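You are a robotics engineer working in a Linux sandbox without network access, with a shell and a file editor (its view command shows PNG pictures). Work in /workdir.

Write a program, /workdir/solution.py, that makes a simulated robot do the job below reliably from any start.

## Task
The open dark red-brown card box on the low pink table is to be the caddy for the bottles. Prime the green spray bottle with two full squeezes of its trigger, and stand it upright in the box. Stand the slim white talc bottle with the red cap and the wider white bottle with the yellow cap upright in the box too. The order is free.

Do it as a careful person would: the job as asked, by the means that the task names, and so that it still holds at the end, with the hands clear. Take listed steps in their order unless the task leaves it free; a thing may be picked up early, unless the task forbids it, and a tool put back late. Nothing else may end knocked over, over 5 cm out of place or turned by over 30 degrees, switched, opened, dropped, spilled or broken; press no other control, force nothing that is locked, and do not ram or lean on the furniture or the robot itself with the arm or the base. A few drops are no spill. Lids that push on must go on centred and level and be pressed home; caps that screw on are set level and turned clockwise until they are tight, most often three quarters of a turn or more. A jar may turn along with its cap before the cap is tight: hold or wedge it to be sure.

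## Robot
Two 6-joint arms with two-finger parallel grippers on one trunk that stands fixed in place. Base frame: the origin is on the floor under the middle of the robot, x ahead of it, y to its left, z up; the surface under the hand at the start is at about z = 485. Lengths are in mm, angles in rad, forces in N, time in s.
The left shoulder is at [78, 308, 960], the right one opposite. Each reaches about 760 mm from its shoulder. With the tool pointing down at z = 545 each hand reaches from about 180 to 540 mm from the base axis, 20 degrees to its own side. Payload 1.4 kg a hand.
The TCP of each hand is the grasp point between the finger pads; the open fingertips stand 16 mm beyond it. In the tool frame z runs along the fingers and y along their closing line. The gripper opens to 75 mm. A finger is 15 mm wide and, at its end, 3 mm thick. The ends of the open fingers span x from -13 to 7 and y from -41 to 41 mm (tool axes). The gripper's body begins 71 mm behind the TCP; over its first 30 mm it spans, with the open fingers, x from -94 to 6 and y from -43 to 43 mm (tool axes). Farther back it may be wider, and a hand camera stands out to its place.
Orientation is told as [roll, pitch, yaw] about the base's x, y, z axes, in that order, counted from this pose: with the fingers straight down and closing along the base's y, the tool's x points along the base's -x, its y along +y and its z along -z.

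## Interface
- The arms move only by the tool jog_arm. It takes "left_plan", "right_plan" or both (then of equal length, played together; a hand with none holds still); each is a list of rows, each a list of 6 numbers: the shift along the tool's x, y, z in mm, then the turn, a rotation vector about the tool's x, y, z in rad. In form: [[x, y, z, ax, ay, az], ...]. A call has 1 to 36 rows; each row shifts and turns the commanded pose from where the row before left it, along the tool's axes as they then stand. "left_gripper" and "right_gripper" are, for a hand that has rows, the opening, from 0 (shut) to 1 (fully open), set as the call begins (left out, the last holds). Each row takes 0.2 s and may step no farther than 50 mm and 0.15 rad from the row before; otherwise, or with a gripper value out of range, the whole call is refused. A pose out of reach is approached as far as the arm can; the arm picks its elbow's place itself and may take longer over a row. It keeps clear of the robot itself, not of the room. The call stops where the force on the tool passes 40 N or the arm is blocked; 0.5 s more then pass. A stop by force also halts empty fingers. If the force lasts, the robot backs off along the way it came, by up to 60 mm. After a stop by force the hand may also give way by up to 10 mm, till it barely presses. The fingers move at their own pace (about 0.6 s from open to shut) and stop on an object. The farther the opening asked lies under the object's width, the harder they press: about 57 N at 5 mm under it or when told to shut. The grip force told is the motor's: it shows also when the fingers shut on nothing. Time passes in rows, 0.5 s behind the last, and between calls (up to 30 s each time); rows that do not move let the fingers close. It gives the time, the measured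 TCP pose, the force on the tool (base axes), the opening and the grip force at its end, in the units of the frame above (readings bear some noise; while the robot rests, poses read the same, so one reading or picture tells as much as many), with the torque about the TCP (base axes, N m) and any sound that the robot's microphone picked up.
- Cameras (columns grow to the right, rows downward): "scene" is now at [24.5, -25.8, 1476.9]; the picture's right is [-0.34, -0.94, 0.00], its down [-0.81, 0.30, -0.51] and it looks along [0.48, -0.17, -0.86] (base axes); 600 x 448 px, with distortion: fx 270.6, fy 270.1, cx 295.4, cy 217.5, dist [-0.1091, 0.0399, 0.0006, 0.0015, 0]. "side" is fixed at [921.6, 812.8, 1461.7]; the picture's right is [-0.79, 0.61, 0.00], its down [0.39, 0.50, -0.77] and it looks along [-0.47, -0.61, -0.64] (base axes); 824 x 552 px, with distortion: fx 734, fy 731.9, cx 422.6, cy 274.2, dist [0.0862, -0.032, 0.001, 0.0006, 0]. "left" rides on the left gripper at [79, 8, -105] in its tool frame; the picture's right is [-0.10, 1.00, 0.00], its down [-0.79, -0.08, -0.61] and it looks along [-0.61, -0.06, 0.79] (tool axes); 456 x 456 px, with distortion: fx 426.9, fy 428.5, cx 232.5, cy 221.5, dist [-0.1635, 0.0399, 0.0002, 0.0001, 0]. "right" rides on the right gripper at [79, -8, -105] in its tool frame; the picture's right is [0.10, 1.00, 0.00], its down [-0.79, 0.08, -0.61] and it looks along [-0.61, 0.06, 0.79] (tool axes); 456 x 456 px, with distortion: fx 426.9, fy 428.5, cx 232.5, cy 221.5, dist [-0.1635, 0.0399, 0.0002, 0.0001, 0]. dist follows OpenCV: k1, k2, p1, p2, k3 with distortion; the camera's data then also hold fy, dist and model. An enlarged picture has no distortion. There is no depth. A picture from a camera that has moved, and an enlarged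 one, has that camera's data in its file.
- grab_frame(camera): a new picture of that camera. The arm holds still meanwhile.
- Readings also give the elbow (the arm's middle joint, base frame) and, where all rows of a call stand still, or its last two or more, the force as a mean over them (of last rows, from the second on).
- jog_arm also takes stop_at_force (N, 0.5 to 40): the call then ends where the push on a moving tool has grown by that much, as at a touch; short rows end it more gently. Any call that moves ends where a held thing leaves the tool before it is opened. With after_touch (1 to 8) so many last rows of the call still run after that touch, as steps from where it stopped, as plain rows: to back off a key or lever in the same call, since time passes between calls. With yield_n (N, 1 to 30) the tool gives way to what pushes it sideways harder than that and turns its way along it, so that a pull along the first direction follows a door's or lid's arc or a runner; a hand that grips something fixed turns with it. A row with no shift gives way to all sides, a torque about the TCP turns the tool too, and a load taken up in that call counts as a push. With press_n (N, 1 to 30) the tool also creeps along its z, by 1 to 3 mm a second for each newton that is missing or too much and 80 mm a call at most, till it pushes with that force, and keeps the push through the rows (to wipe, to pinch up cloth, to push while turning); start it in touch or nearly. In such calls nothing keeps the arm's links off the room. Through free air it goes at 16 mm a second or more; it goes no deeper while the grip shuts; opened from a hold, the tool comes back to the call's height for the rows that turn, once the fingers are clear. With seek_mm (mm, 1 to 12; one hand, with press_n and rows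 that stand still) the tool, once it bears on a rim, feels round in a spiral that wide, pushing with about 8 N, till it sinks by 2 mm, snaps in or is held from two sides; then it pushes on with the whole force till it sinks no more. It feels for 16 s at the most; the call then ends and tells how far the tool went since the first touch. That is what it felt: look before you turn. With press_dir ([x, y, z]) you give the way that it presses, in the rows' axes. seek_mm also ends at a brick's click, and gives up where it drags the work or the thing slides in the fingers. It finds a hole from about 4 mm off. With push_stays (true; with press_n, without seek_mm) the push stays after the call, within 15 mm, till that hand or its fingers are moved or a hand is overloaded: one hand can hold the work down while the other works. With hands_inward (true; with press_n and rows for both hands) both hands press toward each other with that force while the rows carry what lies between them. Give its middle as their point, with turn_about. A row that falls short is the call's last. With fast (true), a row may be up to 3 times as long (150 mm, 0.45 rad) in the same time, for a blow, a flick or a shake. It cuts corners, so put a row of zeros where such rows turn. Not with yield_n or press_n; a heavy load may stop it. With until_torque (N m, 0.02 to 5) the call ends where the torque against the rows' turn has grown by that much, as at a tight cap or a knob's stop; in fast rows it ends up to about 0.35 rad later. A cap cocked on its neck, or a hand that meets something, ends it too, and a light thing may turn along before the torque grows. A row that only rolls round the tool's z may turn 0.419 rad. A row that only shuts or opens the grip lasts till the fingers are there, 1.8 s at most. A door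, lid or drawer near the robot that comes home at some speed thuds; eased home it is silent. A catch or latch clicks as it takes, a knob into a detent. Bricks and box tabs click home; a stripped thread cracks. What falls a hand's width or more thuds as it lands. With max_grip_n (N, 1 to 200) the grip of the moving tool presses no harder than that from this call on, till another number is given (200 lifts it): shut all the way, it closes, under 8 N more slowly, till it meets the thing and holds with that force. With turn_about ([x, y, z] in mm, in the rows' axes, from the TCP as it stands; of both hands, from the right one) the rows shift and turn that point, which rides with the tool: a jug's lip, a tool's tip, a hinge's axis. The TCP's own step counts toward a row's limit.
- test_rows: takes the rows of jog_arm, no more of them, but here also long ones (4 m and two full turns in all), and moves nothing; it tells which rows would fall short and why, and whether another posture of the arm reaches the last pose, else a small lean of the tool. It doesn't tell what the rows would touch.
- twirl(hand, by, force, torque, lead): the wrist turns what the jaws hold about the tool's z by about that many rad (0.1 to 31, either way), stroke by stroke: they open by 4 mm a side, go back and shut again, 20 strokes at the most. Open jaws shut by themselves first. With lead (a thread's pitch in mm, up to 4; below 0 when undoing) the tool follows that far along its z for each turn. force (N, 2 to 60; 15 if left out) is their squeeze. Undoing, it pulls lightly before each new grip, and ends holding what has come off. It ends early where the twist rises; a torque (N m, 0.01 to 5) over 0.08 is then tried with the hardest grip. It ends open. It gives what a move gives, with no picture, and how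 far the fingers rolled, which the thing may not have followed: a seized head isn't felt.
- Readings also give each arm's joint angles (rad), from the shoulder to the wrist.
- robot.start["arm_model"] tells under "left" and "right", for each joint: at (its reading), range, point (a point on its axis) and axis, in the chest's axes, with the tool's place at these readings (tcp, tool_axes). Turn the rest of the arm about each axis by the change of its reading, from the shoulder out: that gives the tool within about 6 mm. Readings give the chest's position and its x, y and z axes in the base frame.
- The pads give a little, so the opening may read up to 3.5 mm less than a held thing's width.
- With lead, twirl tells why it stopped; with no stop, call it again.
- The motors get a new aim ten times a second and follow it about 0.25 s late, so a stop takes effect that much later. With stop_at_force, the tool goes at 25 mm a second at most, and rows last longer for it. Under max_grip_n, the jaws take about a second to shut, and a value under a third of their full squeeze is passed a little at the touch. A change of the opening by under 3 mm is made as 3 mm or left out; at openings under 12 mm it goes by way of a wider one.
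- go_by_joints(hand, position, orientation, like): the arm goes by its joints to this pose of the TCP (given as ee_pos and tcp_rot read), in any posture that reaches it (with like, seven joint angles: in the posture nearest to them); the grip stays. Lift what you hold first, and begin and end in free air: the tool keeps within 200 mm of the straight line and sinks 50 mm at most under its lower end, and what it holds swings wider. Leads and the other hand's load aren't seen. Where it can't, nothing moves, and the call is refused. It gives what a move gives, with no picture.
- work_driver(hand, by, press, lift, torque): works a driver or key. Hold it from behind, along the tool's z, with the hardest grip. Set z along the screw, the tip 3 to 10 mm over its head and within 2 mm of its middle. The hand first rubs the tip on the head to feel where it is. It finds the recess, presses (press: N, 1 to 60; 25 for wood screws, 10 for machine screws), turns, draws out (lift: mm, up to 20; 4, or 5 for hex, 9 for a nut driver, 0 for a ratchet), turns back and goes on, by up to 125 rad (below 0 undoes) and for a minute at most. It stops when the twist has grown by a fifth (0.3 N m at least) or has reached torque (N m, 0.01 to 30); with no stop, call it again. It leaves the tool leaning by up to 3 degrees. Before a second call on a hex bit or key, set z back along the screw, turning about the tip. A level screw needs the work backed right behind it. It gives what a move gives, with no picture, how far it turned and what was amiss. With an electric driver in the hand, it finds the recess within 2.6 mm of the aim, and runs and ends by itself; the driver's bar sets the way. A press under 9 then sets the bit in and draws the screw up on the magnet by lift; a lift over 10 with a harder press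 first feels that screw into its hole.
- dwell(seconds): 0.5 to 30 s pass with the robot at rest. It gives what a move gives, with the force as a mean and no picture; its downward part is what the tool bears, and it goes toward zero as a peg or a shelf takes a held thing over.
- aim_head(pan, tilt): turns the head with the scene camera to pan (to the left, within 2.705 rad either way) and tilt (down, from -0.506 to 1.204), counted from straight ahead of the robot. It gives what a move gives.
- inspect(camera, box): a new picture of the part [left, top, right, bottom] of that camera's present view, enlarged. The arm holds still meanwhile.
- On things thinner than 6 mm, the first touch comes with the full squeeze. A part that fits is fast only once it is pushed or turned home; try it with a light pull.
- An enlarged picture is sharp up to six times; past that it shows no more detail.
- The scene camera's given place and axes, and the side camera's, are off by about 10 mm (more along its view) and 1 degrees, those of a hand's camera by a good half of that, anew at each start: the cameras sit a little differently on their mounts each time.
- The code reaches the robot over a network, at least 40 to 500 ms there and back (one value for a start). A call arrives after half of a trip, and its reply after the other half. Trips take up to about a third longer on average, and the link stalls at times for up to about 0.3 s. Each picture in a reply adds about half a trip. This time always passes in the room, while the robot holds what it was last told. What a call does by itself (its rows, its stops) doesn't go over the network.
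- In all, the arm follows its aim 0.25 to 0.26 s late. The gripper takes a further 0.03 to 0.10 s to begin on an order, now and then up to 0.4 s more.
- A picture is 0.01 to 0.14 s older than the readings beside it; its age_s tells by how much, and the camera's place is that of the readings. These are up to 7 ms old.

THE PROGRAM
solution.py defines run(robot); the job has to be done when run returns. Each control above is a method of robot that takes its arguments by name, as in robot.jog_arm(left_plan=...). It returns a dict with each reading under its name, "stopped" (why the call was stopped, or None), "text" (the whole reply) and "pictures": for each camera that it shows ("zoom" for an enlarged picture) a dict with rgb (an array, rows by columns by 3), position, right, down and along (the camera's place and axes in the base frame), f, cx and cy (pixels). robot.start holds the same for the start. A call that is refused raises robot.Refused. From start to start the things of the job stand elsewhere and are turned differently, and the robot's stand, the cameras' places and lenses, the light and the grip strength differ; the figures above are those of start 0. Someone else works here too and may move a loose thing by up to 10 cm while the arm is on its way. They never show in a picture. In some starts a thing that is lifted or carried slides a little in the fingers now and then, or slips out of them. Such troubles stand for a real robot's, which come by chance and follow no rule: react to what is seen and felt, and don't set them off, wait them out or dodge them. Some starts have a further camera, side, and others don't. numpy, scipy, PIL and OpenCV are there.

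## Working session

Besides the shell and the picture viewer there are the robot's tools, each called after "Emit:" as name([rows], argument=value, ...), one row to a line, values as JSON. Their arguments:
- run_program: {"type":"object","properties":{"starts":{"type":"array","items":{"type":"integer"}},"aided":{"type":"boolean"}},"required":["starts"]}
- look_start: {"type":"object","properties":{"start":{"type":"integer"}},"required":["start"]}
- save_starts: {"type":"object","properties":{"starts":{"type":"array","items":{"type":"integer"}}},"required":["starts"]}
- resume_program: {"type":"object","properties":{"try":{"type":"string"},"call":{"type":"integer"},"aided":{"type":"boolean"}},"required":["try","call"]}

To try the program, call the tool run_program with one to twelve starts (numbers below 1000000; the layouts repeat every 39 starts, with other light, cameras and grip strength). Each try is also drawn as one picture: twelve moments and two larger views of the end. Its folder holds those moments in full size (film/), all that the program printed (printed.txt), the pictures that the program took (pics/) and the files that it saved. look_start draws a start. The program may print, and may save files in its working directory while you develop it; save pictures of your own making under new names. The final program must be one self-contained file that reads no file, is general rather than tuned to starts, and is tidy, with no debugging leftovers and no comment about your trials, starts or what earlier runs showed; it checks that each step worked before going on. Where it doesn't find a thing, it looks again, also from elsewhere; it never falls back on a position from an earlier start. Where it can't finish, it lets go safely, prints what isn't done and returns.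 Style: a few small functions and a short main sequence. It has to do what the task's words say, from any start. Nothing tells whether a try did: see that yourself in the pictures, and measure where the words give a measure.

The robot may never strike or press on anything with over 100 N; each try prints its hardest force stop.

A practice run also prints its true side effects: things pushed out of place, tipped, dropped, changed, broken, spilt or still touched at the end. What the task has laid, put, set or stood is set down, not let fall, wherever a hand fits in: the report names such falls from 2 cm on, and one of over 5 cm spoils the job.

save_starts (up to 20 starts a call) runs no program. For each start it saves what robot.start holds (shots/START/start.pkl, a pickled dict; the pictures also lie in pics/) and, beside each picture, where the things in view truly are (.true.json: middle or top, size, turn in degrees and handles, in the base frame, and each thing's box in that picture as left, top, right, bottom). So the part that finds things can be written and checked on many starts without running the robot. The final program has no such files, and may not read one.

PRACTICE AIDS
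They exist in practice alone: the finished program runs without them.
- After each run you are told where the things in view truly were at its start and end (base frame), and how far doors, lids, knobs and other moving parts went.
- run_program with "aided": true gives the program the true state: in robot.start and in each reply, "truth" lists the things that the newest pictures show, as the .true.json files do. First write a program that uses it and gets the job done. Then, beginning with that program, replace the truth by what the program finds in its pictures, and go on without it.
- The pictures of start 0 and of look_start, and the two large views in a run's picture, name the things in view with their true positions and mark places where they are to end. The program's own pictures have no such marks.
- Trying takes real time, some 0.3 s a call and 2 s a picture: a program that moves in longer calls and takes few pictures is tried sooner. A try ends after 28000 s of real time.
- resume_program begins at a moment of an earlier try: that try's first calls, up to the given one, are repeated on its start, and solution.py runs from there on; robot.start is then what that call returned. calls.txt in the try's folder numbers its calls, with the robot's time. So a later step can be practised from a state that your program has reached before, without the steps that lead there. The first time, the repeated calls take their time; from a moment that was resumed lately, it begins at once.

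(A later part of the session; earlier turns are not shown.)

Emit:
run_program(starts=[624,625,626,627,628,630,631,633,634,635,636,637])

```text
start 624: the program ran to its end; ended at 408 s after 186 calls; force stops 0; side effects: none; picture: runs/054_start624/film.png
truly, at the start (base frame, mm): water spray bottle trigger middle [376.0, 79.0, 665.0], turned to -0.0 degrees (shut 0.0, open 20.0); water spray bottle middle [407.0, 76.0, 597.0], turned -5.0 degrees; gift case top [483.0, -221.0, 489.0], turned -174.0 degrees; talc bottle middle [264.0, -60.0, 538.0], turned 51.0 degrees; micellar water bottle middle [339.0, -115.0, 551.0], turned 30.0 degrees; white silk posy middle [281.0, -320.0, 597.0], turned 45.0 degrees; lid middle [339.0, -115.0, 612.0], turned 30.0 degrees; keepsake box middle [483.0, -221.0, 510.0], turned -174.0 degrees; talc bottle cap middle [264.0, -60.0, 585.0], turned 51.0 degrees; small vase middle [285.0, -323.0, 533.0], turned 45.0 degrees
truly, at the end (base frame, mm): water spray bottle trigger middle [505.0, -200.0, 669.0], turned to -0.0 degrees (shut 0.0, open 20.0); water spray bottle middle [508.0, -231.0, 601.0], turned -84.0 degrees; gift case top [483.0, -221.0, 489.0], turned -174.0 degrees; talc bottle middle [447.0, -280.0, 542.0], turned -142.0 degrees; micellar water bottle middle [443.0, -186.0, 555.0], turned 16.0 degrees; white silk posy middle [281.0, -320.0, 597.0], turned 45.0 degrees; talc bottle cap middle [447.0, -280.0, 589.0], turned -142.0 degrees; lid middle [443.0, -186.0, 616.0], turned 16.0 degrees; small vase middle [285.0, -323.0, 533.0], turned 45.0 degrees
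truly, parts that move: water spray bottle trigger turns from 0 (shut) to 20 (open) degrees: -0 at the start, -0 to 20 on the way, -0 at the end

start 625: the program ran to its end; ended at 2078 s after 897 calls; force stops 0; side effects: micellar tipped; micellar was dropped, not set down; picture: runs/054_start625/film.png
truly, at the start (base frame, mm): water spray bottle trigger middle [407.0, 110.0, 665.0], turned to -0.0 degrees (shut 0.0, open 20.0); water spray bottle middle [378.0, 101.0, 597.0], turned -161.0 degrees; gift case top [620.0, 24.0, 489.0], turned 179.0 degrees; talc bottle middle [284.0, -153.0, 538.0], turned 104.0 degrees; micellar water bottle middle [369.0, -155.0, 551.0], turned -122.0 degrees; lid middle [369.0, -155.0, 612.0], turned -122.0 degrees; flask cap middle [358.0, -330.0, 703.0], turned 90.0 degrees; talc bottle cap middle [284.0, -153.0, 585.0], turned 104.0 degrees; white silk posy middle [525.0, -231.0, 597.0], turned 90.0 degrees; vacuum flask middle [358.0, -330.0, 596.0], turned 90.0 degrees; small vase middle [530.0, -230.0, 533.0], turned 90.0 degrees; keepsake box middle [620.0, 24.0, 510.0], turned 179.0 degrees; bubble tissue box middle [538.0, -462.0, 533.0], turned 87.0 degrees
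truly, at the end (base frame, mm): water spray bottle trigger middle [610.0, 41.0, 669.0], turned to -0.0 degrees (shut 0.0, open 20.0); water spray bottle middle [639.0, 53.0, 601.0], turned 22.0 degrees; gift case top [623.0, 24.0, 489.0], turned 178.0 degrees; talc bottle middle [590.0, 63.0, 542.0], turned 36.0 degrees; micellar water bottle middle [627.0, -7.0, 512.0], turned 56.0 degrees; flask cap middle [358.0, -330.0, 703.0], turned 90.0 degrees; vacuum flask middle [358.0, -330.0, 596.0], turned 90.0 degrees; soft handbag middle [531.0, 700.0, 823.0]; white silk posy middle [525.0, -231.0, 597.0], turned 90.0 degrees
truly, parts that move: water spray bottle trigger turns from 0 (shut) to 20 (open) degrees: -0 at the start, -0 to 20 on the way, -0 at the end
Trouble: the right arm was stopped: stopped in row 1 (right hand): the held thing left the tool; the commanded pose is now the measured one
Trouble: the left arm was stopped: stopped in row 7 (left hand): the held thing left the tool; the commanded pose is now the measured one
Trouble: the right arm was stopped: stopped in row 7 (right hand): the held thing left the tool; the commanded pose is now the measured one
Trouble: the left arm was stopped: stopped in row 9 (left hand): the held thing left the tool; the commanded pose is now the measured one
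Not done: the wide bottle hasn't been stood in the box.

start 626: the program ran to its end; ended at 490 s after 219 calls; force stops 0; side effects: none; picture: runs/054_start626/film.png
truly, at the start (base frame, mm): water spray bottle trigger middle [427.0, 119.0, 665.0], turned to -0.0 degrees (shut 0.0, open 20.0); water spray bottle middle [414.0, 146.0, 597.0], turned 116.0 degrees; gift case top [559.0, -125.0, 489.0], turned 48.0 degrees; talc bottle middle [263.0, -98.0, 538.0], turned -71.0 degrees; micellar water bottle middle [393.0, 24.0, 551.0], turned 41.0 degrees; lid middle [393.0, 24.0, 612.0], turned 41.0 degrees; white silk posy middle [292.0, -308.0, 597.0], turned 45.0 degrees; talc bottle cap middle [263.0, -98.0, 585.0], turned -71.0 degrees; small vase middle [296.0, -312.0, 533.0], turned 45.0 degrees; keepsake box middle [559.0, -125.0, 510.0], turned 48.0 degrees; vacuum flask middle [104.0, -261.0, 596.0], turned 45.0 degrees
truly, at the end (base frame, mm): water spray bottle trigger middle [634.0, -144.0, 669.0], turned to -0.0 degrees (shut 0.0, open 20.0); water spray bottle middle [612.0, -123.0, 601.0], turned 137.0 degrees; gift case top [560.0, -125.0, 489.0], turned 48.0 degrees; talc bottle middle [575.0, -190.0, 542.0], turned 158.0 degrees; micellar water bottle middle [511.0, -118.0, 555.0], turned -21.0 degrees; white silk posy middle [292.0, -308.0, 597.0], turned 45.0 degrees; small vase middle [296.0, -312.0, 533.0], turned 45.0 degrees; bubble tissue box middle [138.0, -482.0, 533.0], turned 42.0 degrees; vacuum flask middle [104.0, -261.0, 596.0], turned 45.0 degrees
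truly, parts that move: water spray bottle trigger turns from 0 (shut) to 20 (open) degrees: -0 at the start, -0 to 20 on the way, -0 at the end

start 627: the program ran to its end; ended at 453 s after 230 calls; force stops 0; side effects: none; picture: runs/054_start627/film.png
truly, at the start (base frame, mm): water spray bottle trigger middle [462.0, 196.0, 665.0], turned to -0.0 degrees (shut 0.0, open 20.0); water spray bottle middle [434.0, 184.0, 597.0], turned -156.0 degrees; gift case top [566.0, -176.0, 489.0], turned 65.0 degrees; talc bottle middle [272.0, -114.0, 538.0], turned 50.0 degrees; micellar water bottle middle [412.0, -18.0, 551.0], turned 121.0 degrees; white silk posy middle [298.0, -303.0, 597.0], turned 45.0 degrees; small vase middle [302.0, -306.0, 533.0], turned 45.0 degrees; lid middle [412.0, -18.0, 612.0], turned 121.0 degrees; talc bottle cap middle [272.0, -114.0, 585.0], turned 50.0 degrees; keepsake box middle [566.0, -176.0, 510.0], turned 65.0 degrees; flask cap middle [110.0, -255.0, 703.0], turned 45.0 degrees; vacuum flask middle [110.0, -255.0, 596.0], turned 45.0 degrees; bubble tissue box middle [144.0, -476.0, 533.0], turned 42.0 degrees
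truly, at the end (base frame, mm): water spray bottle trigger middle [645.0, -157.0, 669.0], turned to -0.0 degrees (shut 0.0, open 20.0); water spray bottle middle [615.0, -166.0, 601.0], turned -162.0 degrees; gift case top [567.0, -176.0, 489.0], turned 65.0 degrees; talc bottle middle [548.0, -119.0, 542.0], turned 114.0 degrees; micellar water bottle middle [523.0, -191.0, 555.0], turned 114.0 degrees; white silk posy middle [298.0, -303.0, 597.0], turned 45.0 degrees; flask cap middle [110.0, -255.0, 703.0], turned 45.0 degrees; small vase middle [302.0, -306.0, 533.0], turned 45.0 degrees; lid middle [523.0, -191.0, 616.0], turned 114.0 degrees; bubble tissue box middle [144.0, -476.0, 533.0], turned 42.0 degrees; vacuum flask middle [110.0, -255.0, 596.0], turned 45.0 degrees
truly, parts that move: water spray bottle trigger turns from 0 (shut) to 20 (open) degrees: -0 at the start, -0 to 20 on the way, -0 at the end

start 628: the program ran to its end; ended at 1790 s after 953 calls; force stops 0; side effects: spray tipped; spray was dropped, not set down; micellar was dropped, not set down; water spray bottle was let fall 20 cm into its place; picture: runs/054_start628/film.png
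truly, at the start (base frame, mm): water spray bottle trigger middle [317.0, 413.0, 665.0], turned to -0.0 degrees (shut 0.0, open 20.0); water spray bottle middle [286.0, 418.0, 597.0], turned 172.0 degrees; gift case top [480.0, 334.0, 489.0], turned 71.0 degrees; talc bottle middle [225.0, -13.0, 538.0], turned -46.0 degrees; micellar water bottle middle [264.0, 189.0, 551.0], turned -144.0 degrees; flask cap middle [258.0, -86.0, 703.0], turned 90.0 degrees; white silk posy middle [425.0, 13.0, 597.0], turned 90.0 degrees; talc bottle cap middle [225.0, -13.0, 585.0], turned -46.0 degrees; lid middle [264.0, 189.0, 612.0], turned -144.0 degrees; vacuum flask middle [258.0, -86.0, 596.0], turned 90.0 degrees; small vase middle [430.0, 14.0, 533.0], turned 90.0 degrees; keepsake box middle [480.0, 334.0, 510.0], turned 71.0 degrees; bubble tissue box middle [438.0, -218.0, 533.0], turned 87.0 degrees
truly, at the end (base frame, mm): water spray bottle trigger middle [238.0, 549.0, 501.0], turned to -0.0 degrees (shut 0.0, open 20.0); water spray bottle middle [265.0, 481.0, 507.0], turned -134.0 degrees; gift case top [476.0, 334.0, 489.0], turned 73.0 degrees; talc bottle middle [532.0, 367.0, 542.0], turned 150.0 degrees; micellar water bottle middle [431.0, 313.0, 555.0], turned 40.0 degrees; keepsake box lid middle [418.0, -681.0, 814.0], turned 90.0 degrees; lid middle [431.0, 313.0, 616.0], turned 40.0 degrees; talc bottle cap middle [532.0, 367.0, 589.0], turned 150.0 degrees; glitter pot lid middle [391.0, -596.0, 575.0], turned 90.0 degrees; lip balm pot lid middle [268.0, -608.0, 579.0], turned 90.0 degrees; cotton pad packet middle [330.0, -616.0, 570.0], turned 104.0 degrees; flask cap middle [258.0, -86.0, 703.0], turned 90.0 degrees; loose powder jar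 lid middle [486.0, -630.0, 594.0], turned 90.0 degrees; face mask sachet middle [338.0, -617.0, 562.0], turned 90.0 degrees; beige compact lid middle [415.0, -639.0, 576.0], turned to -0.0 degrees (shut 0.0, open 120.0); powder compact middle [415.0, -639.0, 565.0], turned 90.0 degrees
truly, parts that move: water spray bottle trigger turns from 0 (shut) to 20 (open) degrees: -0 at the start, -0 to 20 on the way, -0 at the end; beige compact lid turns from 0 (shut) to 120 (open) degrees: -0 at the start, -0 to -0 on the way, -0 at the end
Trouble: the left arm was stopped: stopped in row 14 (left hand): the held thing left the tool; the commanded pose is now the measured one
Trouble: the left arm was stopped: stopped in row 10 (left hand): the held thing left the tool; the commanded pose is now the measured one
Not done: the spray bottle hasn't been stood in the box.

start 630: the program ran to its end; ended at 409 s after 236 calls; force stops 0; side effects: none; picture: runs/054_start630/film.png
truly, at the start (base frame, mm): water spray bottle trigger middle [437.0, -64.0, 665.0], turned to -0.0 degrees (shut 0.0, open 20.0); water spray bottle middle [456.0, -40.0, 597.0], turned 51.0 degrees; gift case top [609.0, -217.0, 489.0], turned -131.0 degrees; talc bottle middle [266.0, -171.0, 538.0], turned -113.0 degrees; micellar water bottle middle [337.0, -84.0, 551.0], turned 163.0 degrees; white silk posy middle [303.0, -369.0, 597.0], turned 45.0 degrees; lid middle [337.0, -84.0, 612.0], turned 163.0 degrees; small vase middle [307.0, -372.0, 533.0], turned 45.0 degrees; flask cap middle [114.0, -321.0, 703.0], turned 45.0 degrees; talc bottle cap middle [266.0, -171.0, 585.0], turned -113.0 degrees; vacuum flask middle [114.0, -321.0, 596.0], turned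 45.0 degrees; keepsake box middle [609.0, -217.0, 510.0], turned -131.0 degrees; bubble tissue box middle [148.0, -542.0, 533.0], turned 42.0 degrees
truly, at the end (base frame, mm): water spray bottle trigger middle [592.0, -257.0, 669.0], turned to -0.0 degrees (shut 0.0, open 20.0); water spray bottle middle [620.0, -244.0, 601.0], turned 26.0 degrees; gift case top [610.0, -216.0, 489.0], turned -131.0 degrees; talc bottle middle [549.0, -214.0, 542.0], turned 93.0 degrees; micellar water bottle middle [603.0, -165.0, 555.0], turned -153.0 degrees; white silk posy middle [303.0, -369.0, 597.0], turned 45.0 degrees; flask cap middle [114.0, -321.0, 703.0], turned 45.0 degrees; small vase middle [307.0, -372.0, 533.0], turned 45.0 degrees; vacuum flask middle [114.0, -321.0, 596.0], turned 45.0 degrees; talc bottle cap middle [549.0, -214.0, 589.0], turned 93.0 degrees
truly, parts that move: water spray bottle trigger turns from 0 (shut) to 20 (open) degrees: -0 at the start, -0 to 20 on the way, -0 at the end

start 631: the program ran to its end; ended at 403 s after 234 calls; force stops 0; side effects: none; picture: runs/054_start631/film.png
truly, at the start (base frame, mm): water spray bottle trigger middle [661.0, 111.0, 665.0], turned to -0.0 degrees (shut 0.0, open 20.0); water spray bottle middle [644.0, 137.0, 597.0], turned 123.0 degrees; gift case top [566.0, -157.0, 489.0], turned -151.0 degrees; talc bottle middle [467.0, -30.0, 538.0], turned 159.0 degrees; micellar water bottle middle [388.0, -49.0, 551.0], turned -42.0 degrees; flask cap middle [223.0, -223.0, 703.0], turned 45.0 degrees; white silk posy middle [411.0, -271.0, 597.0], turned 45.0 degrees; lid middle [388.0, -49.0, 612.0], turned -42.0 degrees; talc bottle cap middle [467.0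, -30.0, 585.0], turned 159.0 degrees; vacuum flask middle [223.0, -223.0, 596.0], turned 45.0 degrees; small vase middle [416.0, -274.0, 533.0], turned 45.0 degrees; keepsake box middle [566.0, -157.0, 510.0], turned -151.0 degrees; bubble tissue box middle [257.0, -444.0, 533.0], turned 42.0 degrees
truly, at the end (base frame, mm): water spray bottle trigger middle [602.0, -133.0, 669.0], turned to -0.0 degrees (shut 0.0, open 20.0); water spray bottle middle [594.0, -162.0, 601.0], turned -106.0 degrees; gift case top [566.0, -157.0, 489.0], turned -151.0 degrees; talc bottle middle [553.0, -225.0, 542.0], turned 68.0 degrees; micellar water bottle middle [527.0, -146.0, 555.0], turned -88.0 degrees; flask cap middle [223.0, -223.0, 703.0], turned 45.0 degrees; white silk posy middle [411.0, -271.0, 597.0], turned 45.0 degrees; vacuum flask middle [223.0, -223.0, 596.0], turned 45.0 degrees; bubble tissue box middle [257.0, -444.0, 533.0], turned 42.0 degrees; small vase middle [416.0, -274.0, 533.0], turned 45.0 degrees; talc bottle cap middle [553.0, -225.0, 589.0], turned 68.0 degrees; lid middle [527.0, -146.0, 616.0], turned -88.0 degrees
truly, parts that move: water spray bottle trigger turns from 0 (shut) to 20 (open) degrees: -0 at the start, -0 to 20 on the way, -0 at the end; desk lamp switch slides from 0 (shut) to 2 (open) mm: -0 at the start, -0 to -0 on the way, -0 at the end

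start 633: the program ran to its end; ended at 485 s after 244 calls; force stops 0; side effects: none; picture: runs/054_start633/film.png
truly, at the start (base frame, mm): water spray bottle trigger middle [330.0, 57.0, 665.0], turned to -0.0 degrees (shut 0.0, open 20.0); water spray bottle middle [342.0, 85.0, 597.0], turned 67.0 degrees; gift case top [549.0, -126.0, 489.0], turned 96.0 degrees; talc bottle middle [244.0, -94.0, 538.0], turned -41.0 degrees; micellar water bottle middle [365.0, -31.0, 551.0], turned -63.0 degrees; white silk posy middle [340.0, -260.0, 597.0], turned 45.0 degrees; lid middle [365.0, -31.0, 612.0], turned -63.0 degrees; flask cap middle [152.0, -213.0, 703.0], turned 45.0 degrees; talc bottle cap middle [244.0, -94.0, 585.0], turned -41.0 degrees; small vase middle [344.0, -264.0, 533.0], turned 45.0 degrees; vacuum flask middle [152.0, -213.0, 596.0], turned 45.0 degrees; keepsake box middle [549.0, -126.0, 510.0], turned 96.0 degrees; bubble tissue box middle [186.0, -433.0, 533.0], turned 42.0 degrees
truly, at the end (base frame, mm): water spray bottle trigger middle [511.0, -104.0, 669.0], turned to -0.0 degrees (shut 0.0, open 20.0); water spray bottle middle [535.0, -123.0, 601.0], turned -39.0 degrees; gift case top [549.0, -126.0, 489.0], turned 96.0 degrees; talc bottle middle [509.0, -175.0, 542.0], turned 6.0 degrees; micellar water bottle middle [588.0, -90.0, 555.0], turned 172.0 degrees; white silk posy middle [340.0, -260.0, 597.0], turned 45.0 degrees; flask cap middle [152.0, -213.0, 703.0], turned 45.0 degrees; bubble tissue box middle [186.0, -433.0, 533.0], turned 42.0 degrees; small vase middle [344.0, -264.0, 533.0], turned 45.0 degrees; vacuum flask middle [152.0, -213.0, 596.0], turned 45.0 degrees
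truly, parts that move: water spray bottle trigger turns from 0 (shut) to 20 (open) degrees: -0 at the start, -0 to 20 on the way, -0 at the end

start 634: the program ran to its end; ended at 373 s after 182 calls; force stops 0; side effects: none; picture: runs/054_start634/film.png
truly, at the start (base frame, mm): water spray bottle trigger middle [629.0, 131.0, 665.0], turned to -0.0 degrees (shut 0.0, open 20.0); water spray bottle middle [621.0, 161.0, 597.0], turned 105.0 degrees; gift case top [600.0, -23.0, 489.0], turned -44.0 degrees; talc bottle middle [450.0, -44.0, 538.0], turned 118.0 degrees; micellar water bottle middle [433.0, 110.0, 551.0], turned -178.0 degrees; flask cap middle [287.0, -148.0, 703.0], turned 45.0 degrees; lid middle [433.0, 110.0, 612.0], turned -178.0 degrees; white silk posy middle [475.0, -196.0, 597.0], turned 45.0 degrees; talc bottle cap middle [450.0, -44.0, 585.0], turned 118.0 degrees; vacuum flask middle [287.0, -148.0, 596.0], turned 45.0 degrees; small vase middle [479.0, -199.0, 533.0], turned 45.0 degrees; bubble tissue box middle [321.0, -369.0, 533.0], turned 42.0 degrees; keepsake box middle [600.0, -23.0, 510.0], turned -44.0 degrees
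truly, at the end (base frame, mm): water spray bottle trigger middle [583.0, -87.0, 669.0], turned to -0.0 degrees (shut 0.0, open 20.0); water spray bottle middle [597.0, -60.0, 601.0], turned 64.0 degrees; gift case top [600.0, -23.0, 489.0], turned -44.0 degrees; talc bottle middle [545.0, -34.0, 542.0], turned 105.0 degrees; micellar water bottle middle [605.0, 26.0, 555.0], turned 115.0 degrees; flask cap middle [287.0, -148.0, 703.0], turned 45.0 degrees; white silk posy middle [475.0, -196.0, 597.0], turned 45.0 degrees; bubble tissue box middle [321.0, -369.0, 533.0], turned 42.0 degrees; vacuum flask middle [287.0, -148.0, 596.0], turned 45.0 degrees
truly, parts that move: water spray bottle trigger turns from 0 (shut) to 20 (open) degrees: -0 at the start, -0 to 20 on the way, -0 at the end

start 635: the program ran to its end; ended at 533 s after 280 calls; force stops 0; side effects: none; picture: runs/054_start635/film.png
truly, at the start (base frame, mm): water spray bottle trigger middle [402.0, 197.0, 665.0], turned to -0.0 degrees (shut 0.0, open 20.0); water spray bottle middle [404.0, 166.0, 597.0], turned -85.0 degrees; gift case top [620.0, -18.0, 489.0], turned 89.0 degrees; talc bottle middle [325.0, -211.0, 538.0], turned -149.0 degrees; micellar water bottle middle [288.0, -27.0, 551.0], turned -163.0 degrees; flask cap middle [358.0, -302.0, 703.0], turned 90.0 degrees; talc bottle cap middle [325.0, -211.0, 585.0], turned -149.0 degrees; white silk posy middle [525.0, -203.0, 597.0], turned 90.0 degrees; vacuum flask middle [358.0, -302.0, 596.0], turned 90.0 degrees; lid middle [288.0, -27.0, 612.0], turned -163.0 degrees; small vase middle [530.0, -202.0, 533.0], turned 90.0 degrees; bubble tissue box middle [538.0, -434.0, 533.0],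 turned 87.0 degrees; keepsake box middle [620.0, -18.0, 510.0], turned 89.0 degrees
truly, at the end (base frame, mm): water spray bottle trigger middle [670.0, 25.0, 669.0], turned to -0.0 degrees (shut 0.0, open 20.0); water spray bottle middle [642.0, 14.0, 601.0], turned -158.0 degrees; gift case top [620.0, -18.0, 489.0], turned 88.0 degrees; talc bottle middle [577.0, 24.0, 542.0], turned -57.0 degrees; micellar water bottle middle [585.0, -55.0, 555.0], turned -96.0 degrees; flask cap middle [358.0, -302.0, 703.0], turned 90.0 degrees; vacuum flask middle [358.0, -302.0, 596.0], turned 90.0 degrees; soft handbag middle [531.0, 700.0, 823.0]; white silk posy middle [525.0, -203.0, 597.0], turned 90.0 degrees; pink shoulder strap middle [612.0, 698.0, 782.0]; bubble tissue box middle [538.0, -434.0, 533.0], turned 87.0 degrees
truly, parts that move: water spray bottle trigger turns from 0 (shut) to 20 (open) degrees: -0 at the start, -0 to 20 on the way, -0 at the end
Trouble: the left arm was stopped: stopped in row 8 (left hand): the held thing left the tool; the commanded pose is now the measured one

start 636: the program ran to its end; ended at 483 s after 230 calls; force stops 0; side effects: none; picture: runs/054_start636/film.png
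truly, at the start (base frame, mm): water spray bottle trigger middle [590.0, 195.0, 665.0], turned to -0.0 degrees (shut 0.0, open 20.0); water spray bottle middle [589.0, 164.0, 597.0], turned -92.0 degrees; gift case top [626.0, -143.0, 489.0], turned 147.0 degrees; talc bottle middle [511.0, -48.0, 538.0], turned 33.0 degrees; micellar water bottle middle [495.0, 71.0, 551.0], turned -170.0 degrees; flask cap middle [281.0, -210.0, 703.0], turned 45.0 degrees; white silk posy middle [469.0, -258.0, 597.0], turned 45.0 degrees; vacuum flask middle [281.0, -210.0, 596.0], turned 45.0 degrees; lid middle [495.0, 71.0, 612.0], turned -170.0 degrees; talc bottle cap middle [511.0, -48.0, 585.0], turned 33.0 degrees; small vase middle [473.0, -261.0, 533.0], turned 45.0 degrees; bubble tissue box middle [315.0, -431.0, 533.0], turned 42.0 degrees; keepsake box middle [626.0, -143.0, 510.0], turned 147.0 degrees
truly, at the end (base frame, mm): water spray bottle trigger middle [656.0, -179.0, 669.0], turned to -0.0 degrees (shut 0.0, open 20.0); water spray bottle middle [631.0, -163.0, 601.0], turned 147.0 degrees; gift case top [627.0, -143.0, 489.0], turned 147.0 degrees; talc bottle middle [622.0, -75.0, 542.0], turned 40.0 degrees; micellar water bottle middle [691.0, -126.0, 555.0], turned 152.0 degrees; flask cap middle [281.0, -210.0, 703.0], turned 45.0 degrees; white silk posy middle [469.0, -258.0, 597.0], turned 45.0 degrees; bubble tissue box middle [315.0, -431.0, 533.0], turned 42.0 degrees; vacuum flask middle [281.0, -210.0, 596.0], turned 45.0 degrees
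truly, parts that move: water spray bottle trigger turns from 0 (shut) to 20 (open) degrees: -0 at the start, -0 to 20 on the way, -0 at the end

start 637: the program ran to its end; ended at 497 s after 232 calls; force stops 0; side effects: none; picture: runs/054_start637/film.png
truly, at the start (base frame, mm): water spray bottle trigger middle [600.0, 97.0, 665.0], turned to -0.0 degrees (shut 0.0, open 20.0); water spray bottle middle [572.0, 86.0, 597.0], turned -159.0 degrees; gift case top [631.0, -93.0, 489.0], turned 68.0 degrees; talc bottle middle [276.0, -2.0, 538.0], turned -134.0 degrees; micellar water bottle middle [306.0, 74.0, 551.0], turned -62.0 degrees; white silk posy middle [314.0, -244.0, 597.0], turned 45.0 degrees; lid middle [306.0, 74.0, 612.0], turned -62.0 degrees; small vase middle [318.0, -248.0, 533.0], turned 45.0 degrees; talc bottle cap middle [276.0, -2.0, 585.0], turned -134.0 degrees; keepsake box middle [631.0, -93.0, 510.0], turned 68.0 degrees; bubble tissue box middle [160.0, -417.0, 533.0], turned 42.0 degrees
truly, at the end (base frame, mm): water spray bottle trigger middle [710.0, -80.0, 669.0], turned to -0.0 degrees (shut 0.0, open 20.0); water spray bottle middle [680.0, -80.0, 601.0], turned 180.0 degrees; gift case top [632.0, -93.0, 489.0], turned 68.0 degrees; talc bottle middle [614.0, -36.0, 542.0], turned 93.0 degrees; micellar water bottle middle [590.0, -108.0, 555.0], turned -157.0 degrees; white silk posy middle [314.0, -244.0, 597.0], turned 45.0 degrees; small vase middle [318.0, -248.0, 533.0], turned 45.0 degrees; bubble tissue box middle [160.0, -417.0, 533.0], turned 42.0 degrees
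truly, parts that move: water spray bottle trigger turns from 0 (shut) to 20 (open) degrees: -0 at the start, -0 to 20 on the way, -0 at the end; desk lamp switch slides from 0 (shut) to 2 (open) mm: -0 at the start, -0 to -0 on the way, -0 at the end
```

View /workdir/runs/054_start625/film.png

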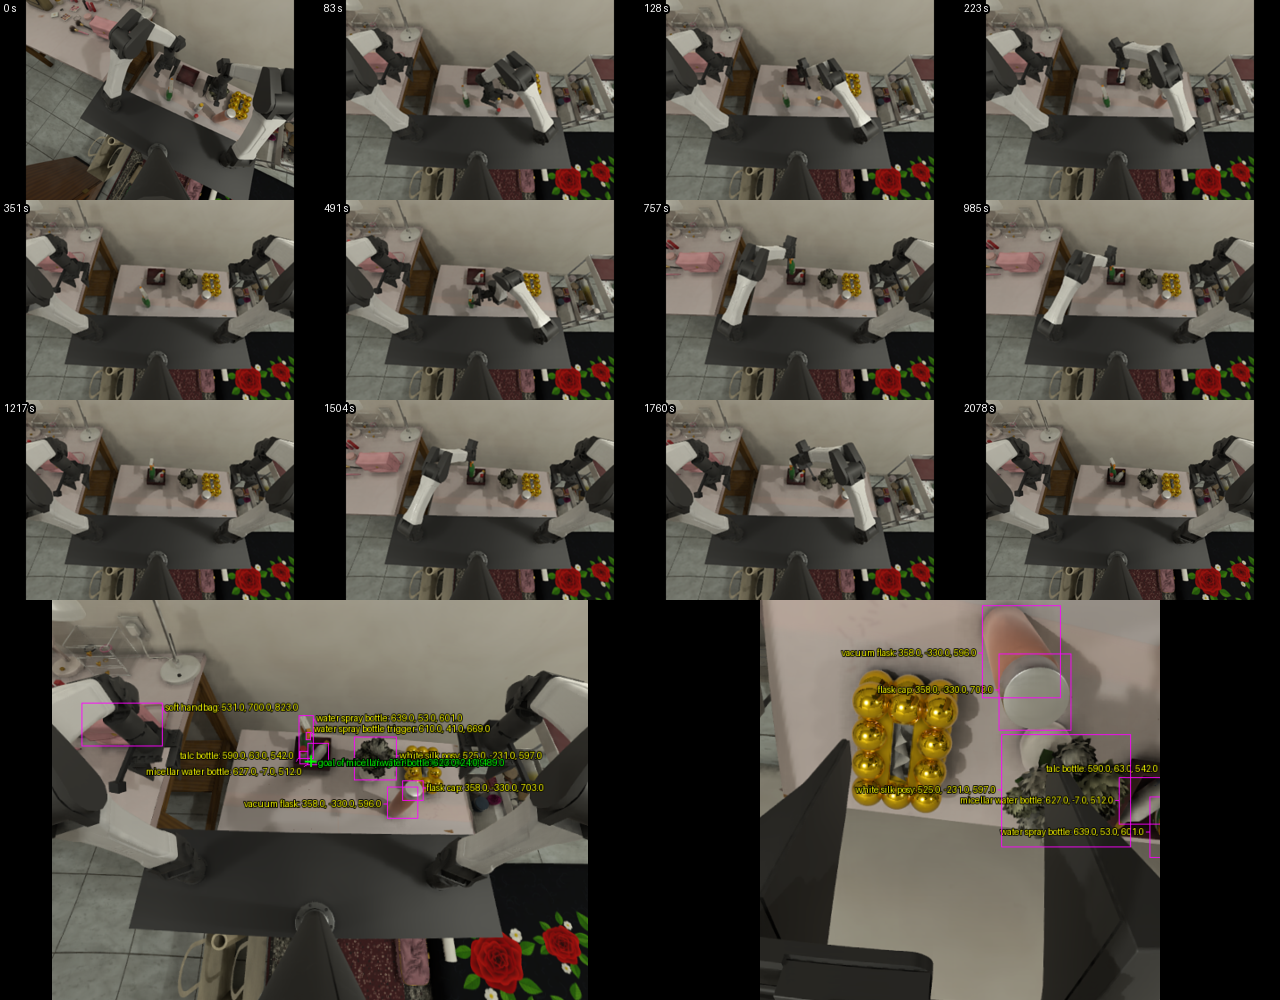

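View /workdir/runs/054_start628/film.png

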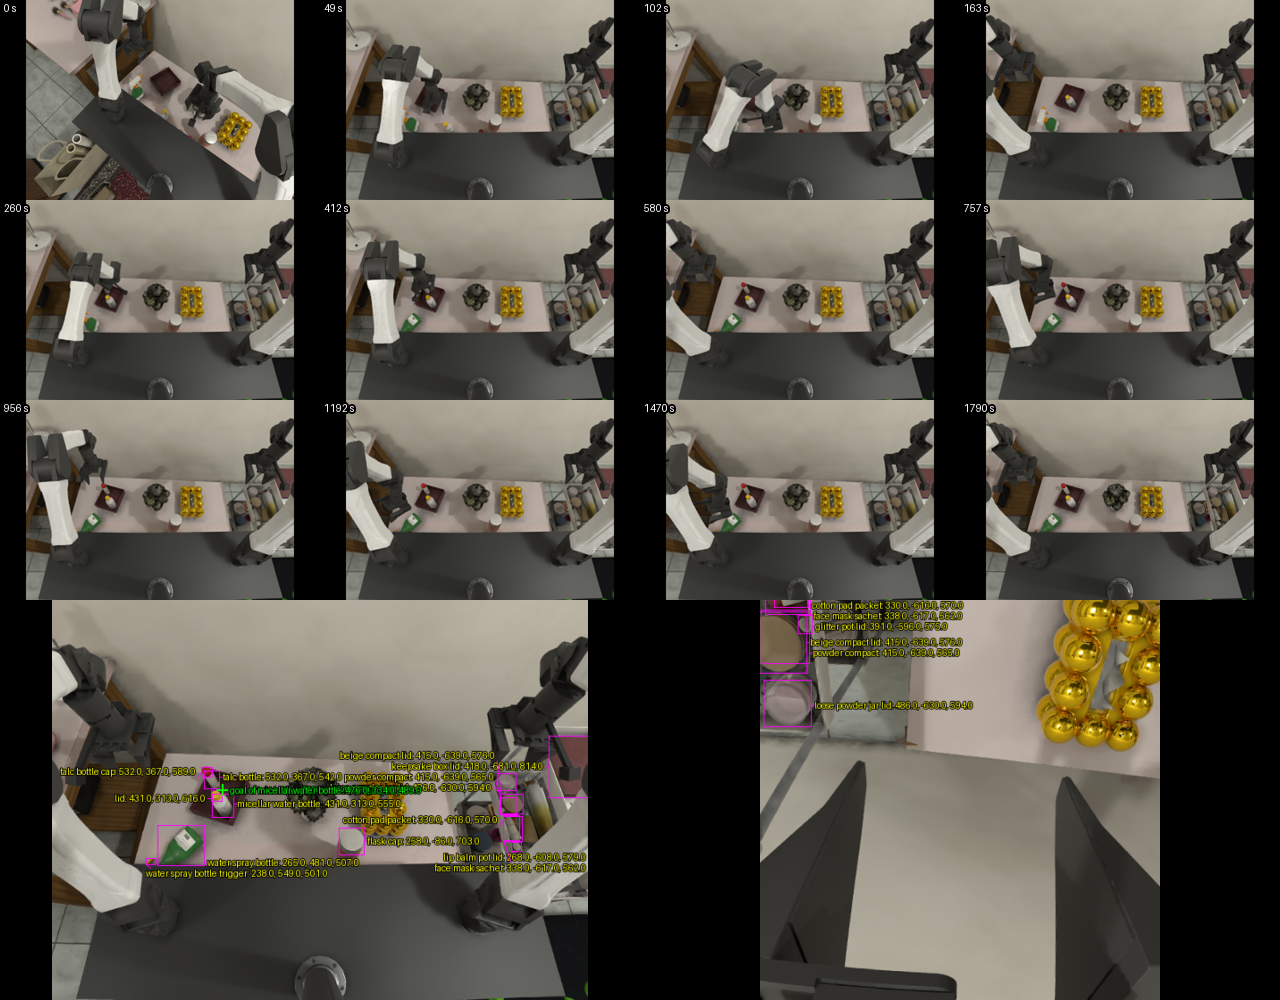

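```bash
cd /workdir && head -c 1200 runs/054_start625/calls.txt; echo; grep -c . runs/054_start625/calls.txt; grep -n "dwell" runs/054_start625/calls.txt | head -20; echo; grep -n "dwell" runs/054_start628/calls.txt | head -20; cat src/debug.py; cat brief.sh build.sh; ls runs/054_start625/pics | head -5; ls runs/054_start625/pics | wc -l
```

```text
1 3.8 s jog_arm
2 7.2 s jog_arm
3 9.0 s jog_arm
4 13.5 s jog_arm
5 16.8 s jog_arm
6 18.6 s jog_arm
7 20.4 s aim_head
8 20.9 s inspect
9 26.8 s jog_arm
10 29.6 s jog_arm
11 30.0 s grab_frame
12 33.0 s jog_arm
13 37.9 s jog_arm
14 42.8 s jog_arm
15 44.6 s jog_arm
16 45.1 s grab_frame
17 76.7 s jog_arm
18 78.1 s jog_arm
19 78.5 s grab_frame
20 82.7 s jog_arm
21 83.2 s grab_frame
22 85.0 s jog_arm
23 89.6 s jog_arm
24 91.5 s jog_arm
25 92.0 s grab_frame
26 94.2 s jog_arm
27 96.6 s jog_arm
28 97.0 s grab_frame
29 99.3 s jog_arm
30 100.5 s jog_arm
31 103.0 s jog_arm
32 104.2 s jog_arm
33 107.1 s jog_arm
34 107.6 s grab_frame
35 112.9 s jog_arm
36 117.3 s jog_arm
37 119.8 s jog_arm
38 120.3 s grab_frame
39 122.0 s jog_arm
40 123.4 s jog_arm
41 124.8 s jog_arm
42 126.1 s jog_arm
43 127.5 s jog_arm
44 128.9 s jog_arm
45 130.2 s jog_arm
46 131.4 s jog_arm
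47 132.6 s jog_arm
48 133.8 s jog_arm
49 135.1 s jog_arm
50 136.3 s jog_arm
51 137.9 s jog_arm
52 140.0 s jog_arm
53 143.4 s jog_arm
54 145.4 s jog_arm
55 145.8 s grab_frame
56 150.2 s jog_arm
57 154.9 s jog_arm
58 156.4 s aim_head
59 156.8 s inspect
60 172.8 s jog_arm
61 175.0 s jog_arm
62 175.5 s grab_frame
63 177.2 s jog_arm
64 181.3 s j
897
90:90 238.6 s dwell
120:120 317.5 s dwell
233:233 573.6 s dwell
728:728 1709.1 s dwell

426:426 796.0 s dwell
794:794 1497.9 s dwell


# ======== development only
import pickle,time
np.set_printoptions(suppress=True,linewidth=200,precision=1)
_N={'talc':'talc bottle','wide':'micellar water bottle','box':'keepsake box','spray':'water spray bottle','flask':'vacuum flask','posy':'white silk posy'}
class _D: n=0;truth={};t=0;pics=[];calls=0;last=None;trig=None
def _log(*a): open('log.txt','a').write('%4d %5.0f '%(_D.calls,_D.t)+' '.join(str(x) for x in a)+'\n')
def _draw(v,items,tag):
    im=(255*(v.rgb/255.)**.75).astype(np.uint8)
    for n,T,c in items:
        if n in SHAPES:
            for p in v.project(rim(v,n,T)[0]): cv2.circle(im,tuple(p.round().astype(int).tolist()),1 if c[0]==0 else 0,c,-1)
        else: cv2.polylines(im,[(v.project(outline(v,apply(T,rings((165,80)))))*16).round().astype(np.int32)],True,c,1,cv2.LINE_AA,4)
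    _D.n+=1;cv2.putText(im,'%d %s'%(_D.n,tag),(4,16),0,.5,(255,255,0),1)
    cv2.imwrite('v%02d.jpg'%_D.n,im[...,::-1])
class _Robot:
    def __init__(s,r): s.r=r;s.start=r.start;s.Refused=r.Refused
    def __getattr__(s,k):
        def f(**a):
            r=getattr(s.r,k)(**a);_D.calls+=1;_D.t=r.get('t',_D.t) or _D.t
            if k=='jog_arm': _D.last=r
            for t in r.get('truth') or []: _D.truth[t['name']]=t
            if r.get('stopped'): _log('STOPPED',r['stopped'][:90],[(s,r[s+'_ee_pos'],r[s+'_finger_gap']) for s in BASE],[l for l in r['text'].split('\n') if 'sound' in l or 'thud' in l])
            elif 'thud' in r['text'] or 'short' in r['text'] or 'sound' in r['text']: _log('TEXT',[l[:200] for l in r['text'].split('\n') if 'thud' in l or 'short' in l or 'sound' in l])
            if r.get('pictures'): _D.pic=list(r['pictures'].values())[0]
            return r
        return f
def _wrap(cls,name):
    def deco(g):
        f=getattr(cls,name);setattr(cls,name,lambda *a,**k:g(f,*a,**k))
    return deco
_track=track
def track(view,name,T,spread):
    out=_track(view,name,T,spread);_D.fit=(view,name,T,spread,out);return out
def _err(n,T):
    t=_D.truth.get(_N[n])
    if not t: return '' if upright(T) else 'LEAN %.0f'%np.degrees(np.arccos(T[2,2]))
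    c=apply(T,np.array([[-8.3*(n=='spray'),0,{'spray':112,'talc':55,'wide':68}.get(n,0)]]))[0,:2]
    return 'err %s'%(c-t['centre'][:2])+(' yaw %.0f'%((np.degrees(np.arctan2(T[1,0],T[0,0]))-t['yaw']+90)%180-90) if n in('box','spray') else '')+('' if upright(T) else ' LEAN %.0f'%np.degrees(np.arccos(T[2,2])))
def _lean(n):
    a,b=_D.truth.get(_N[n]),_D.truth.get({'talc':'talc bottle cap','wide':'lid','spray':'water spray bottle trigger'}[n])
    if not(a and b): return '?'
    d=np.subtract(b['centre'],a['centre'])
    return 'z %.0f '%(a['centre'][2]-TABLE-{'talc':53,'wide':66,'spray':112}[n])+('%.0f deg'%(np.degrees(np.arctan2(norm(d[:2]),d[2]))-24.5*(n=='spray')))
@_wrap(Hand,'check_hold')
def _(f,h,view):
    H=h.hold;hid=view.hidden.copy();f(h,view);v,n,T0,S,F=_D.fit;hid,view.hidden=view.hidden,hid
    _draw(v,[(n,T0,(255,0,255)),(n,F.pose,(0,255,255))],'hold q%.2f'%F.match)
    pickle.dump((_D.pic,v.pose,n,T0,S,h.gap,h.load,v.hidden),open('s%02d.pkl'%_D.n,'wb'));view.hidden=hid
    d=step_between(inv(H),inv(F.pose)@h.pose)
    _log(' hold',_D.n,n,'q %.2f m %.1f'%(F.match,F.move@inv(S)@F.move),d[:3],np.degrees(d[3:]),'gap',h.gap)
@_wrap(Hand,'sight')
def _(f,h,name,T,*a,**k):
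    R=f(h,name,T,*a,**k)
    v,n,T0,S,(T1,x,c,q)=_D.fit
    _draw(v,[(name,T0,(255,0,255)),(name,T1,(0,255,255))],'%s %s q%.2f'%(h.side,name,q))
    pickle.dump((_D.pic,v.pose,name,T0,S,h.gap,h.load,v.hidden),open('s%02d.pkl'%_D.n,'wb'))
    _log(' sight',_D.n,h.side[0],name,'UNSEEN' if R is None else '','q %.2f m %.1f s %.1f'%(q,x@inv(S)@x,np.sqrt(np.linalg.eigvalsh(c[:2,:2]).max())),x[:3],np.degrees(x[3:]),'E',np.degrees(h.error[:6]),h.error[6:],_err(name,T if R is None else R))
    return R
@_wrap(Job,'overview')
def _(f,j):
    v=f(j);_D.over=(v,_D.pic,dict(_D.truth));return v
@_wrap(Job,'pin_down')
def _(f,j,name,view):
    pic=_D.over[1] if view is _D.over[0] else _D.pic;n=_D.n
    f(j,name,view)
    if _D.n>n:
        _draw(view,[(name,T,(0,255,255)) for T in spot(view,name)],'first '+name);pickle.dump((pic,view.pose,dict(_D.truth),view.hidden),open('n%02d.pkl'%_D.n,'wb'))
    _log('pin',_D.n,name,name in j.things and (j.things[name][:2,3].round(),_err(name,j.things[name])))
@_wrap(Job,'survey')
def _(f,j):
    f(j);view,pic,truth=_D.over
    _draw(view,[(n,T,(0,255,255)) for n,T in j.things.items()],'map')
    pickle.dump((pic,view.pose,truth,view.hidden),open('n%02d.pkl'%_D.n,'wb'))
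    _log('map',_D.n,*['|%s %s %s'%(n,T[:2,3].round(),_err(n,T)) for n,T in j.things.items()])
def _desc(h,T):
    return '%s t%.0f h%.0f z%.0f'%(h.side[0],np.degrees(np.arctan2(-T[2,0],-T[2,2])),np.degrees((np.arctan2(-T[0,1],T[1,1])-np.arctan2(*(T[:3,3]-BASE[h.side])[1::-1])+np.pi)%(2*np.pi)-np.pi),T[2,3]-TABLE)
@_wrap(Job,'next_step')
def _(f,j):
    t=time.process_time();st=f(j)
    _log('STEP %.0fs'%(time.process_time()-t),st and '%s %s %s'%(st.action,st.name,_desc(st.hand,spun(j.things[st.name],[st.spin])[0]@st.grasp.pose)+(' askew %.0f'%np.degrees(st.spin) if st.name=='spray' else '')));return st
@_wrap(Job,'close_in')
def _(f,j,st,**k):
    T=f(j,st,**k);h,name=st.hand,st.name
    _log(' at',step_between(T,h.pose)[:3],'ease %.0f'%np.degrees(norm(step_between(spun(j.things[name],[st.spin])[0]@st.grasp.pose,T)[3:])));_draw(_raw(h),[(name,j.things[name],(0,255,255))],'at');return T
def _raw(h):
    v=View(h.robot.grab_frame(camera=h.side)['pictures'][h.side]);v.pose=h.pose@h.mount@h.camera;return v
@_wrap(Hand,'grip')
def _(f,h,gap,*a,**k):
    f(h,gap,*a,**k)
    if gap==0:
        _draw(_raw(h),[],'shut %.1f'%h.gap)
        _log(' grip',h.gap,_D.last[h.side+'_gripper_force'],'trig',_D.truth.get('water spray bottle trigger',{}).get('now'))
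@_wrap(Hand,'lower')
def _(f,h,goal,*a,**k):
    tr=[];fo=h.follow
    def g(*a): fo(*a);tr.append('%.0f/%.0f'%(h.pose[2,3]-goal[2,3],_D.last[h.side+'_wrist_force'][2]))
    h.follow=g
    try: r=f(h,goal,*a,**k);tr.append('-> %.0f'%r)
    finally: del h.follow;_log(' lower',_desc(h,goal),*tr,'xy',(h.pose-goal)[:2,3],'gap',h.gap)
    _draw(_raw(h),[],'down');_log(' lean',_lean(h.load));return r
@_wrap(Hand,'follow')
def _(f,h,path,pace):
    f(h,path,pace)
    open('lead.txt','a').write('%d %s %.0f q %s lead %s miss %s\n'%(_D.calls,h.side[0],pace,h.q.round(2).tolist(),(1000*(inverse(h.side,h.aim)-h.q)).round().astype(int).tolist(),step_between(h.tool(path[-1]),h.pose)[:3]))
_way=Layout.way
def _w(L,h,goal):
    t=time.process_time();w=list(_way(L,h,goal));_log('  way',h.side[0],h.load,_desc(h,goal),goal[:2,3].round(),'room',[round(r) for _,r in w],('slid %.0f '%min(L.gaps(h.load,SLID@h.tool(p)@h.hold,[]).min() for p,_ in w)+'lean %.0f foot %.0f'%(np.degrees(np.arccos(min((h.tool(p)@h.hold)[:,2,2].min() for p,_ in w).clip(-1,1))),max((h.tool(p)@h.hold)[:,2,3].max() for p,_ in w)-TABLE) if h.load else ''),'%.1fs'%(time.process_time()-t));return w
Layout.way=_w
@_wrap(Job,'set_down')
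def _(f,j,*a,**k):
    _D.job=j;f(j,*a,**k)
@_wrap(Hand,'lower')
def _(f,h,goal):
    r=f(h,goal);n=h.load
    if 'keepsake box' in _D.truth and _N[n] in _D.truth and 'box' in _D.job.things:
        p=np.array([[-8.3*(n=='spray'),0,{'spray':112,'talc':55,'wide':68}[n]]])
        _log('ABS',n,_desc(h,goal),np.subtract(_D.truth[_N[n]]['centre'],_D.truth['keepsake box']['centre'])[:2]-apply(h.pose@h.hold,p)[0,:2]+_D.job.things['box'][:2,3])
    return r
_require=require
def require(c,m):
    if not c: _log('TROUBLE',m)
    _require(c,m)
_run=run
def run(robot):
    _run(_Robot(robot));_log('END')
#!/bin/bash
for d in runs/$1_*; do echo "== $d $(tail -1 $d/log.txt)"; grep -E "${2:-TROUBLE|STOPPED|TEXT|UNSEEN}" $d/log.txt | cut -c1-${3:-170} | head -${4:-14}; done
#!/bin/bash
cd /workdir; cat src/kin.py src/cam.py src/vis.py src/hand.py src/plan.py src/job.py > solution.py
[ "$1" = final ] || cat src/debug.py >> solution.py
python -c "import ast;ast.parse(open('solution.py').read())" && wc -l solution.py
000_left.json
000_left.png
000_right.json
000_right.png
000_scene.json
410
```

```bash
cd /workdir && sed -n 60,135p runs/054_start625/calls.txt | tr '\n' ';'; echo; ls runs/054_start625/pics/*.png | sed -n 1,45p | xargs -n1 basename | tr '\n' ' '; echo; cat runs/054_start625/pics/015_right.json 2>/dev/null | head -c 700; ls runs/054_start625/film
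```

```text
60 172.8 s jog_arm;61 175.0 s jog_arm;62 175.5 s grab_frame;63 177.2 s jog_arm;64 181.3 s jog_arm;65 181.8 s grab_frame;66 185.9 s jog_arm;67 186.4 s grab_frame;68 188.7 s jog_arm;69 191.1 s jog_arm;70 191.5 s grab_frame;71 193.8 s jog_arm;72 196.6 s jog_arm;73 197.7 s jog_arm;74 200.7 s jog_arm;75 201.2 s grab_frame;76 205.5 s jog_arm;77 210.0 s jog_arm;78 211.4 s jog_arm;79 214.2 s jog_arm;80 214.7 s grab_frame;81 219.0 s jog_arm;82 220.2 s jog_arm;83 223.1 s jog_arm;84 224.5 s jog_arm;85 226.9 s jog_arm;86 227.3 s grab_frame;87 231.4 s jog_arm;88 234.6 s jog_arm;89 236.1 s jog_arm;90 238.6 s dwell;91 240.9 s jog_arm;92 243.2 s jog_arm;93 245.2 s jog_arm;94 247.4 s jog_arm;95 249.2 s jog_arm;96 255.4 s jog_arm;97 256.9 s aim_head;98 257.4 s inspect;99 263.5 s jog_arm;100 265.3 s jog_arm;101 265.7 s grab_frame;102 269.4 s jog_arm;103 270.6 s jog_arm;104 271.1 s grab_frame;105 272.4 s grab_frame;106 281.2 s jog_arm;107 287.3 s jog_arm;108 289.1 s jog_arm;109 289.6 s grab_frame;110 297.3 s jog_arm;111 300.1 s jog_arm;112 300.6 s grab_frame;113 302.7 s jog_arm;114 305.3 s jog_arm;115 305.7 s grab_frame;116 308.2 s jog_arm;117 311.0 s jog_arm;118 312.4 s jog_arm;119 315.1 s jog_arm;120 317.5 s dwell;121 319.9 s jog_arm;122 321.9 s jog_arm;123 323.9 s jog_arm;124 325.9 s jog_arm;125 327.9 s jog_arm;126 331.7 s jog_arm;127 333.2 s aim_head;128 333.6 s inspect;129 339.1 s jog_arm;130 340.9 s jog_arm;131 341.4 s grab_frame;132 344.8 s jog_arm;133 346.2 s jog_arm;134 351.0 s jog_arm;135 356.5 s jog_arm;
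000_left.png 000_right.png 000_scene.png 000_side.png 011_zoom.png 015_left.png 022_right.png 026_right.png 029_right.png 034_right.png 038_right.png 045_right.png 051_right.png 071_right.png 076_zoom.png 080_right.png 083_right.png 086_right.png 089_right.png 095_right.png 101_right.png 108_right.png 122_zoom.png 126_right.png 129_right.png 130_right.png 135_left.png 139_left.png 142_left.png 157_zoom.png 160_left.png 166_right.png 167_right.png 169_right.png 170_right.png 172_right.png 173_right.png 178_left.png 181_left.png 184_left.png 189_left.png 192_left.png 210_left.png 214_zoom.png 216_right.png 
00_0s.png
01_83s.png
02_128s.png
03_223s.png
04_351s.png
05_491s.png
06_757s.png
07_985s.png
08_1217s.png
09_1504s.png
10_1760s.png
11_2078s.png
```

```bash
cd /workdir && sed -n 1,440p runs/054_start628/calls.txt | grep -v jog_arm | tr '\n' ';' | sed 's/grab_frame/g/g; s/ s / /g'; echo;  ls runs/054_start628/pics/*.png | sed -n 1,110p | xargs -n1 basename | sed 's/.png//' | tr '\n' ' '
```

```text
5 11.9 aim_head;6 12.1 inspect;9 16.5 g;17 31.6 g;24 47.9 g;25 48.8 g;29 57.1 g;31 59.9 g;35 65.9 g;37 69.6 g;38 70.3 g;44 84.5 g;46 87.3 g;50 98.6 g;54 103.5 g;59 111.7 g;63 122.6 g;78 140.0 g;81 147.1 aim_head;82 147.3 inspect;85 154.7 g;90 170.5 g;94 177.4 g;97 183.3 g;100 187.3 g;105 195.3 g;109 211.7 g;114 228.1 g;126 248.3 g;145 271.8 g;148 283.0 aim_head;149 283.1 inspect;151 288.0 g;155 295.9 g;158 299.8 g;164 310.4 g;167 314.5 g;179 339.9 aim_head;180 340.1 inspect;182 344.8 g;183 346.5 g;184 348.5 g;186 366.1 g;190 374.0 g;193 377.2 g;196 381.1 g;201 389.2 g;203 392.8 g;220 412.3 g;223 418.8 aim_head;224 418.9 inspect;226 424.4 g;229 442.6 g;233 450.6 g;236 453.7 g;239 457.7 g;246 467.7 g;248 471.9 g;265 491.7 g;268 498.0 aim_head;269 498.1 inspect;271 503.9 g;274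 521.9 g;278 529.8 g;281 532.9 g;284 536.8 g;289 544.7 g;293 553.8 g;310 573.1 g;313 581.2 aim_head;314 581.3 inspect;316 586.9 g;319 604.4 g;323 612.5 g;326 615.5 g;330 620.3 g;335 628.6 g;337 632.1 g;354 651.8 g;357 658.2 aim_head;358 658.4 inspect;360 663.9 g;363 682.1 g;367 690.0 g;370 693.1 g;373 697.2 g;378 705.5 g;380 709.2 g;398 729.6 g;401 735.8 aim_head;402 736.0 inspect;404 741.6 g;408 760.4 g;412 768.3 g;415 774.2 g;418 778.0 g;423 786.2 g;426 796.0 dwell;433 808.5 aim_head;434 808.7 inspect;436 813.0 g;438 817.2 g;440 825.8 g;
000_left 000_right 000_scene 000_side 008_zoom 011_left 022_right 031_left 032_left 038_right 040_right 045_right 048_right 049_right 057_left 060_left 065_left 070_left 076_left 081_left 099_left 1000_left 1017_left 104_zoom 108_right 114_left 119_left 123_left 126_left 132_left 137_left 143_left 157_left 177_left 182_zoom 184_left 189_left 192_left 198_left 202_left 216_zoom 218_left 219_left 220_left 223_left 228_left 231_left 234_left 240_left 242_left 260_left 264_zoom 266_left 270_left 274_left 277_left 280_left 288_left 290_left 308_left 312_zoom 314_left 318_left 322_left 325_left 328_left 333_left 338_left 355_left 360_zoom 362_left 365_left 370_left 373_left 377_left 382_left 384_left 402_left 406_zoom 408_left 412_left 416_left 419_left 422_left 427_left 429_left 448_left 452_zoom 454_left 459_left 463_left 466_left 469_left 474_left 486_zoom 488_left 490_left 492_left 493_left 496_left 498_left 501_left 505_left 511_left 516_left 520_left 542_left 546_zoom 548_left 550_left 
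```

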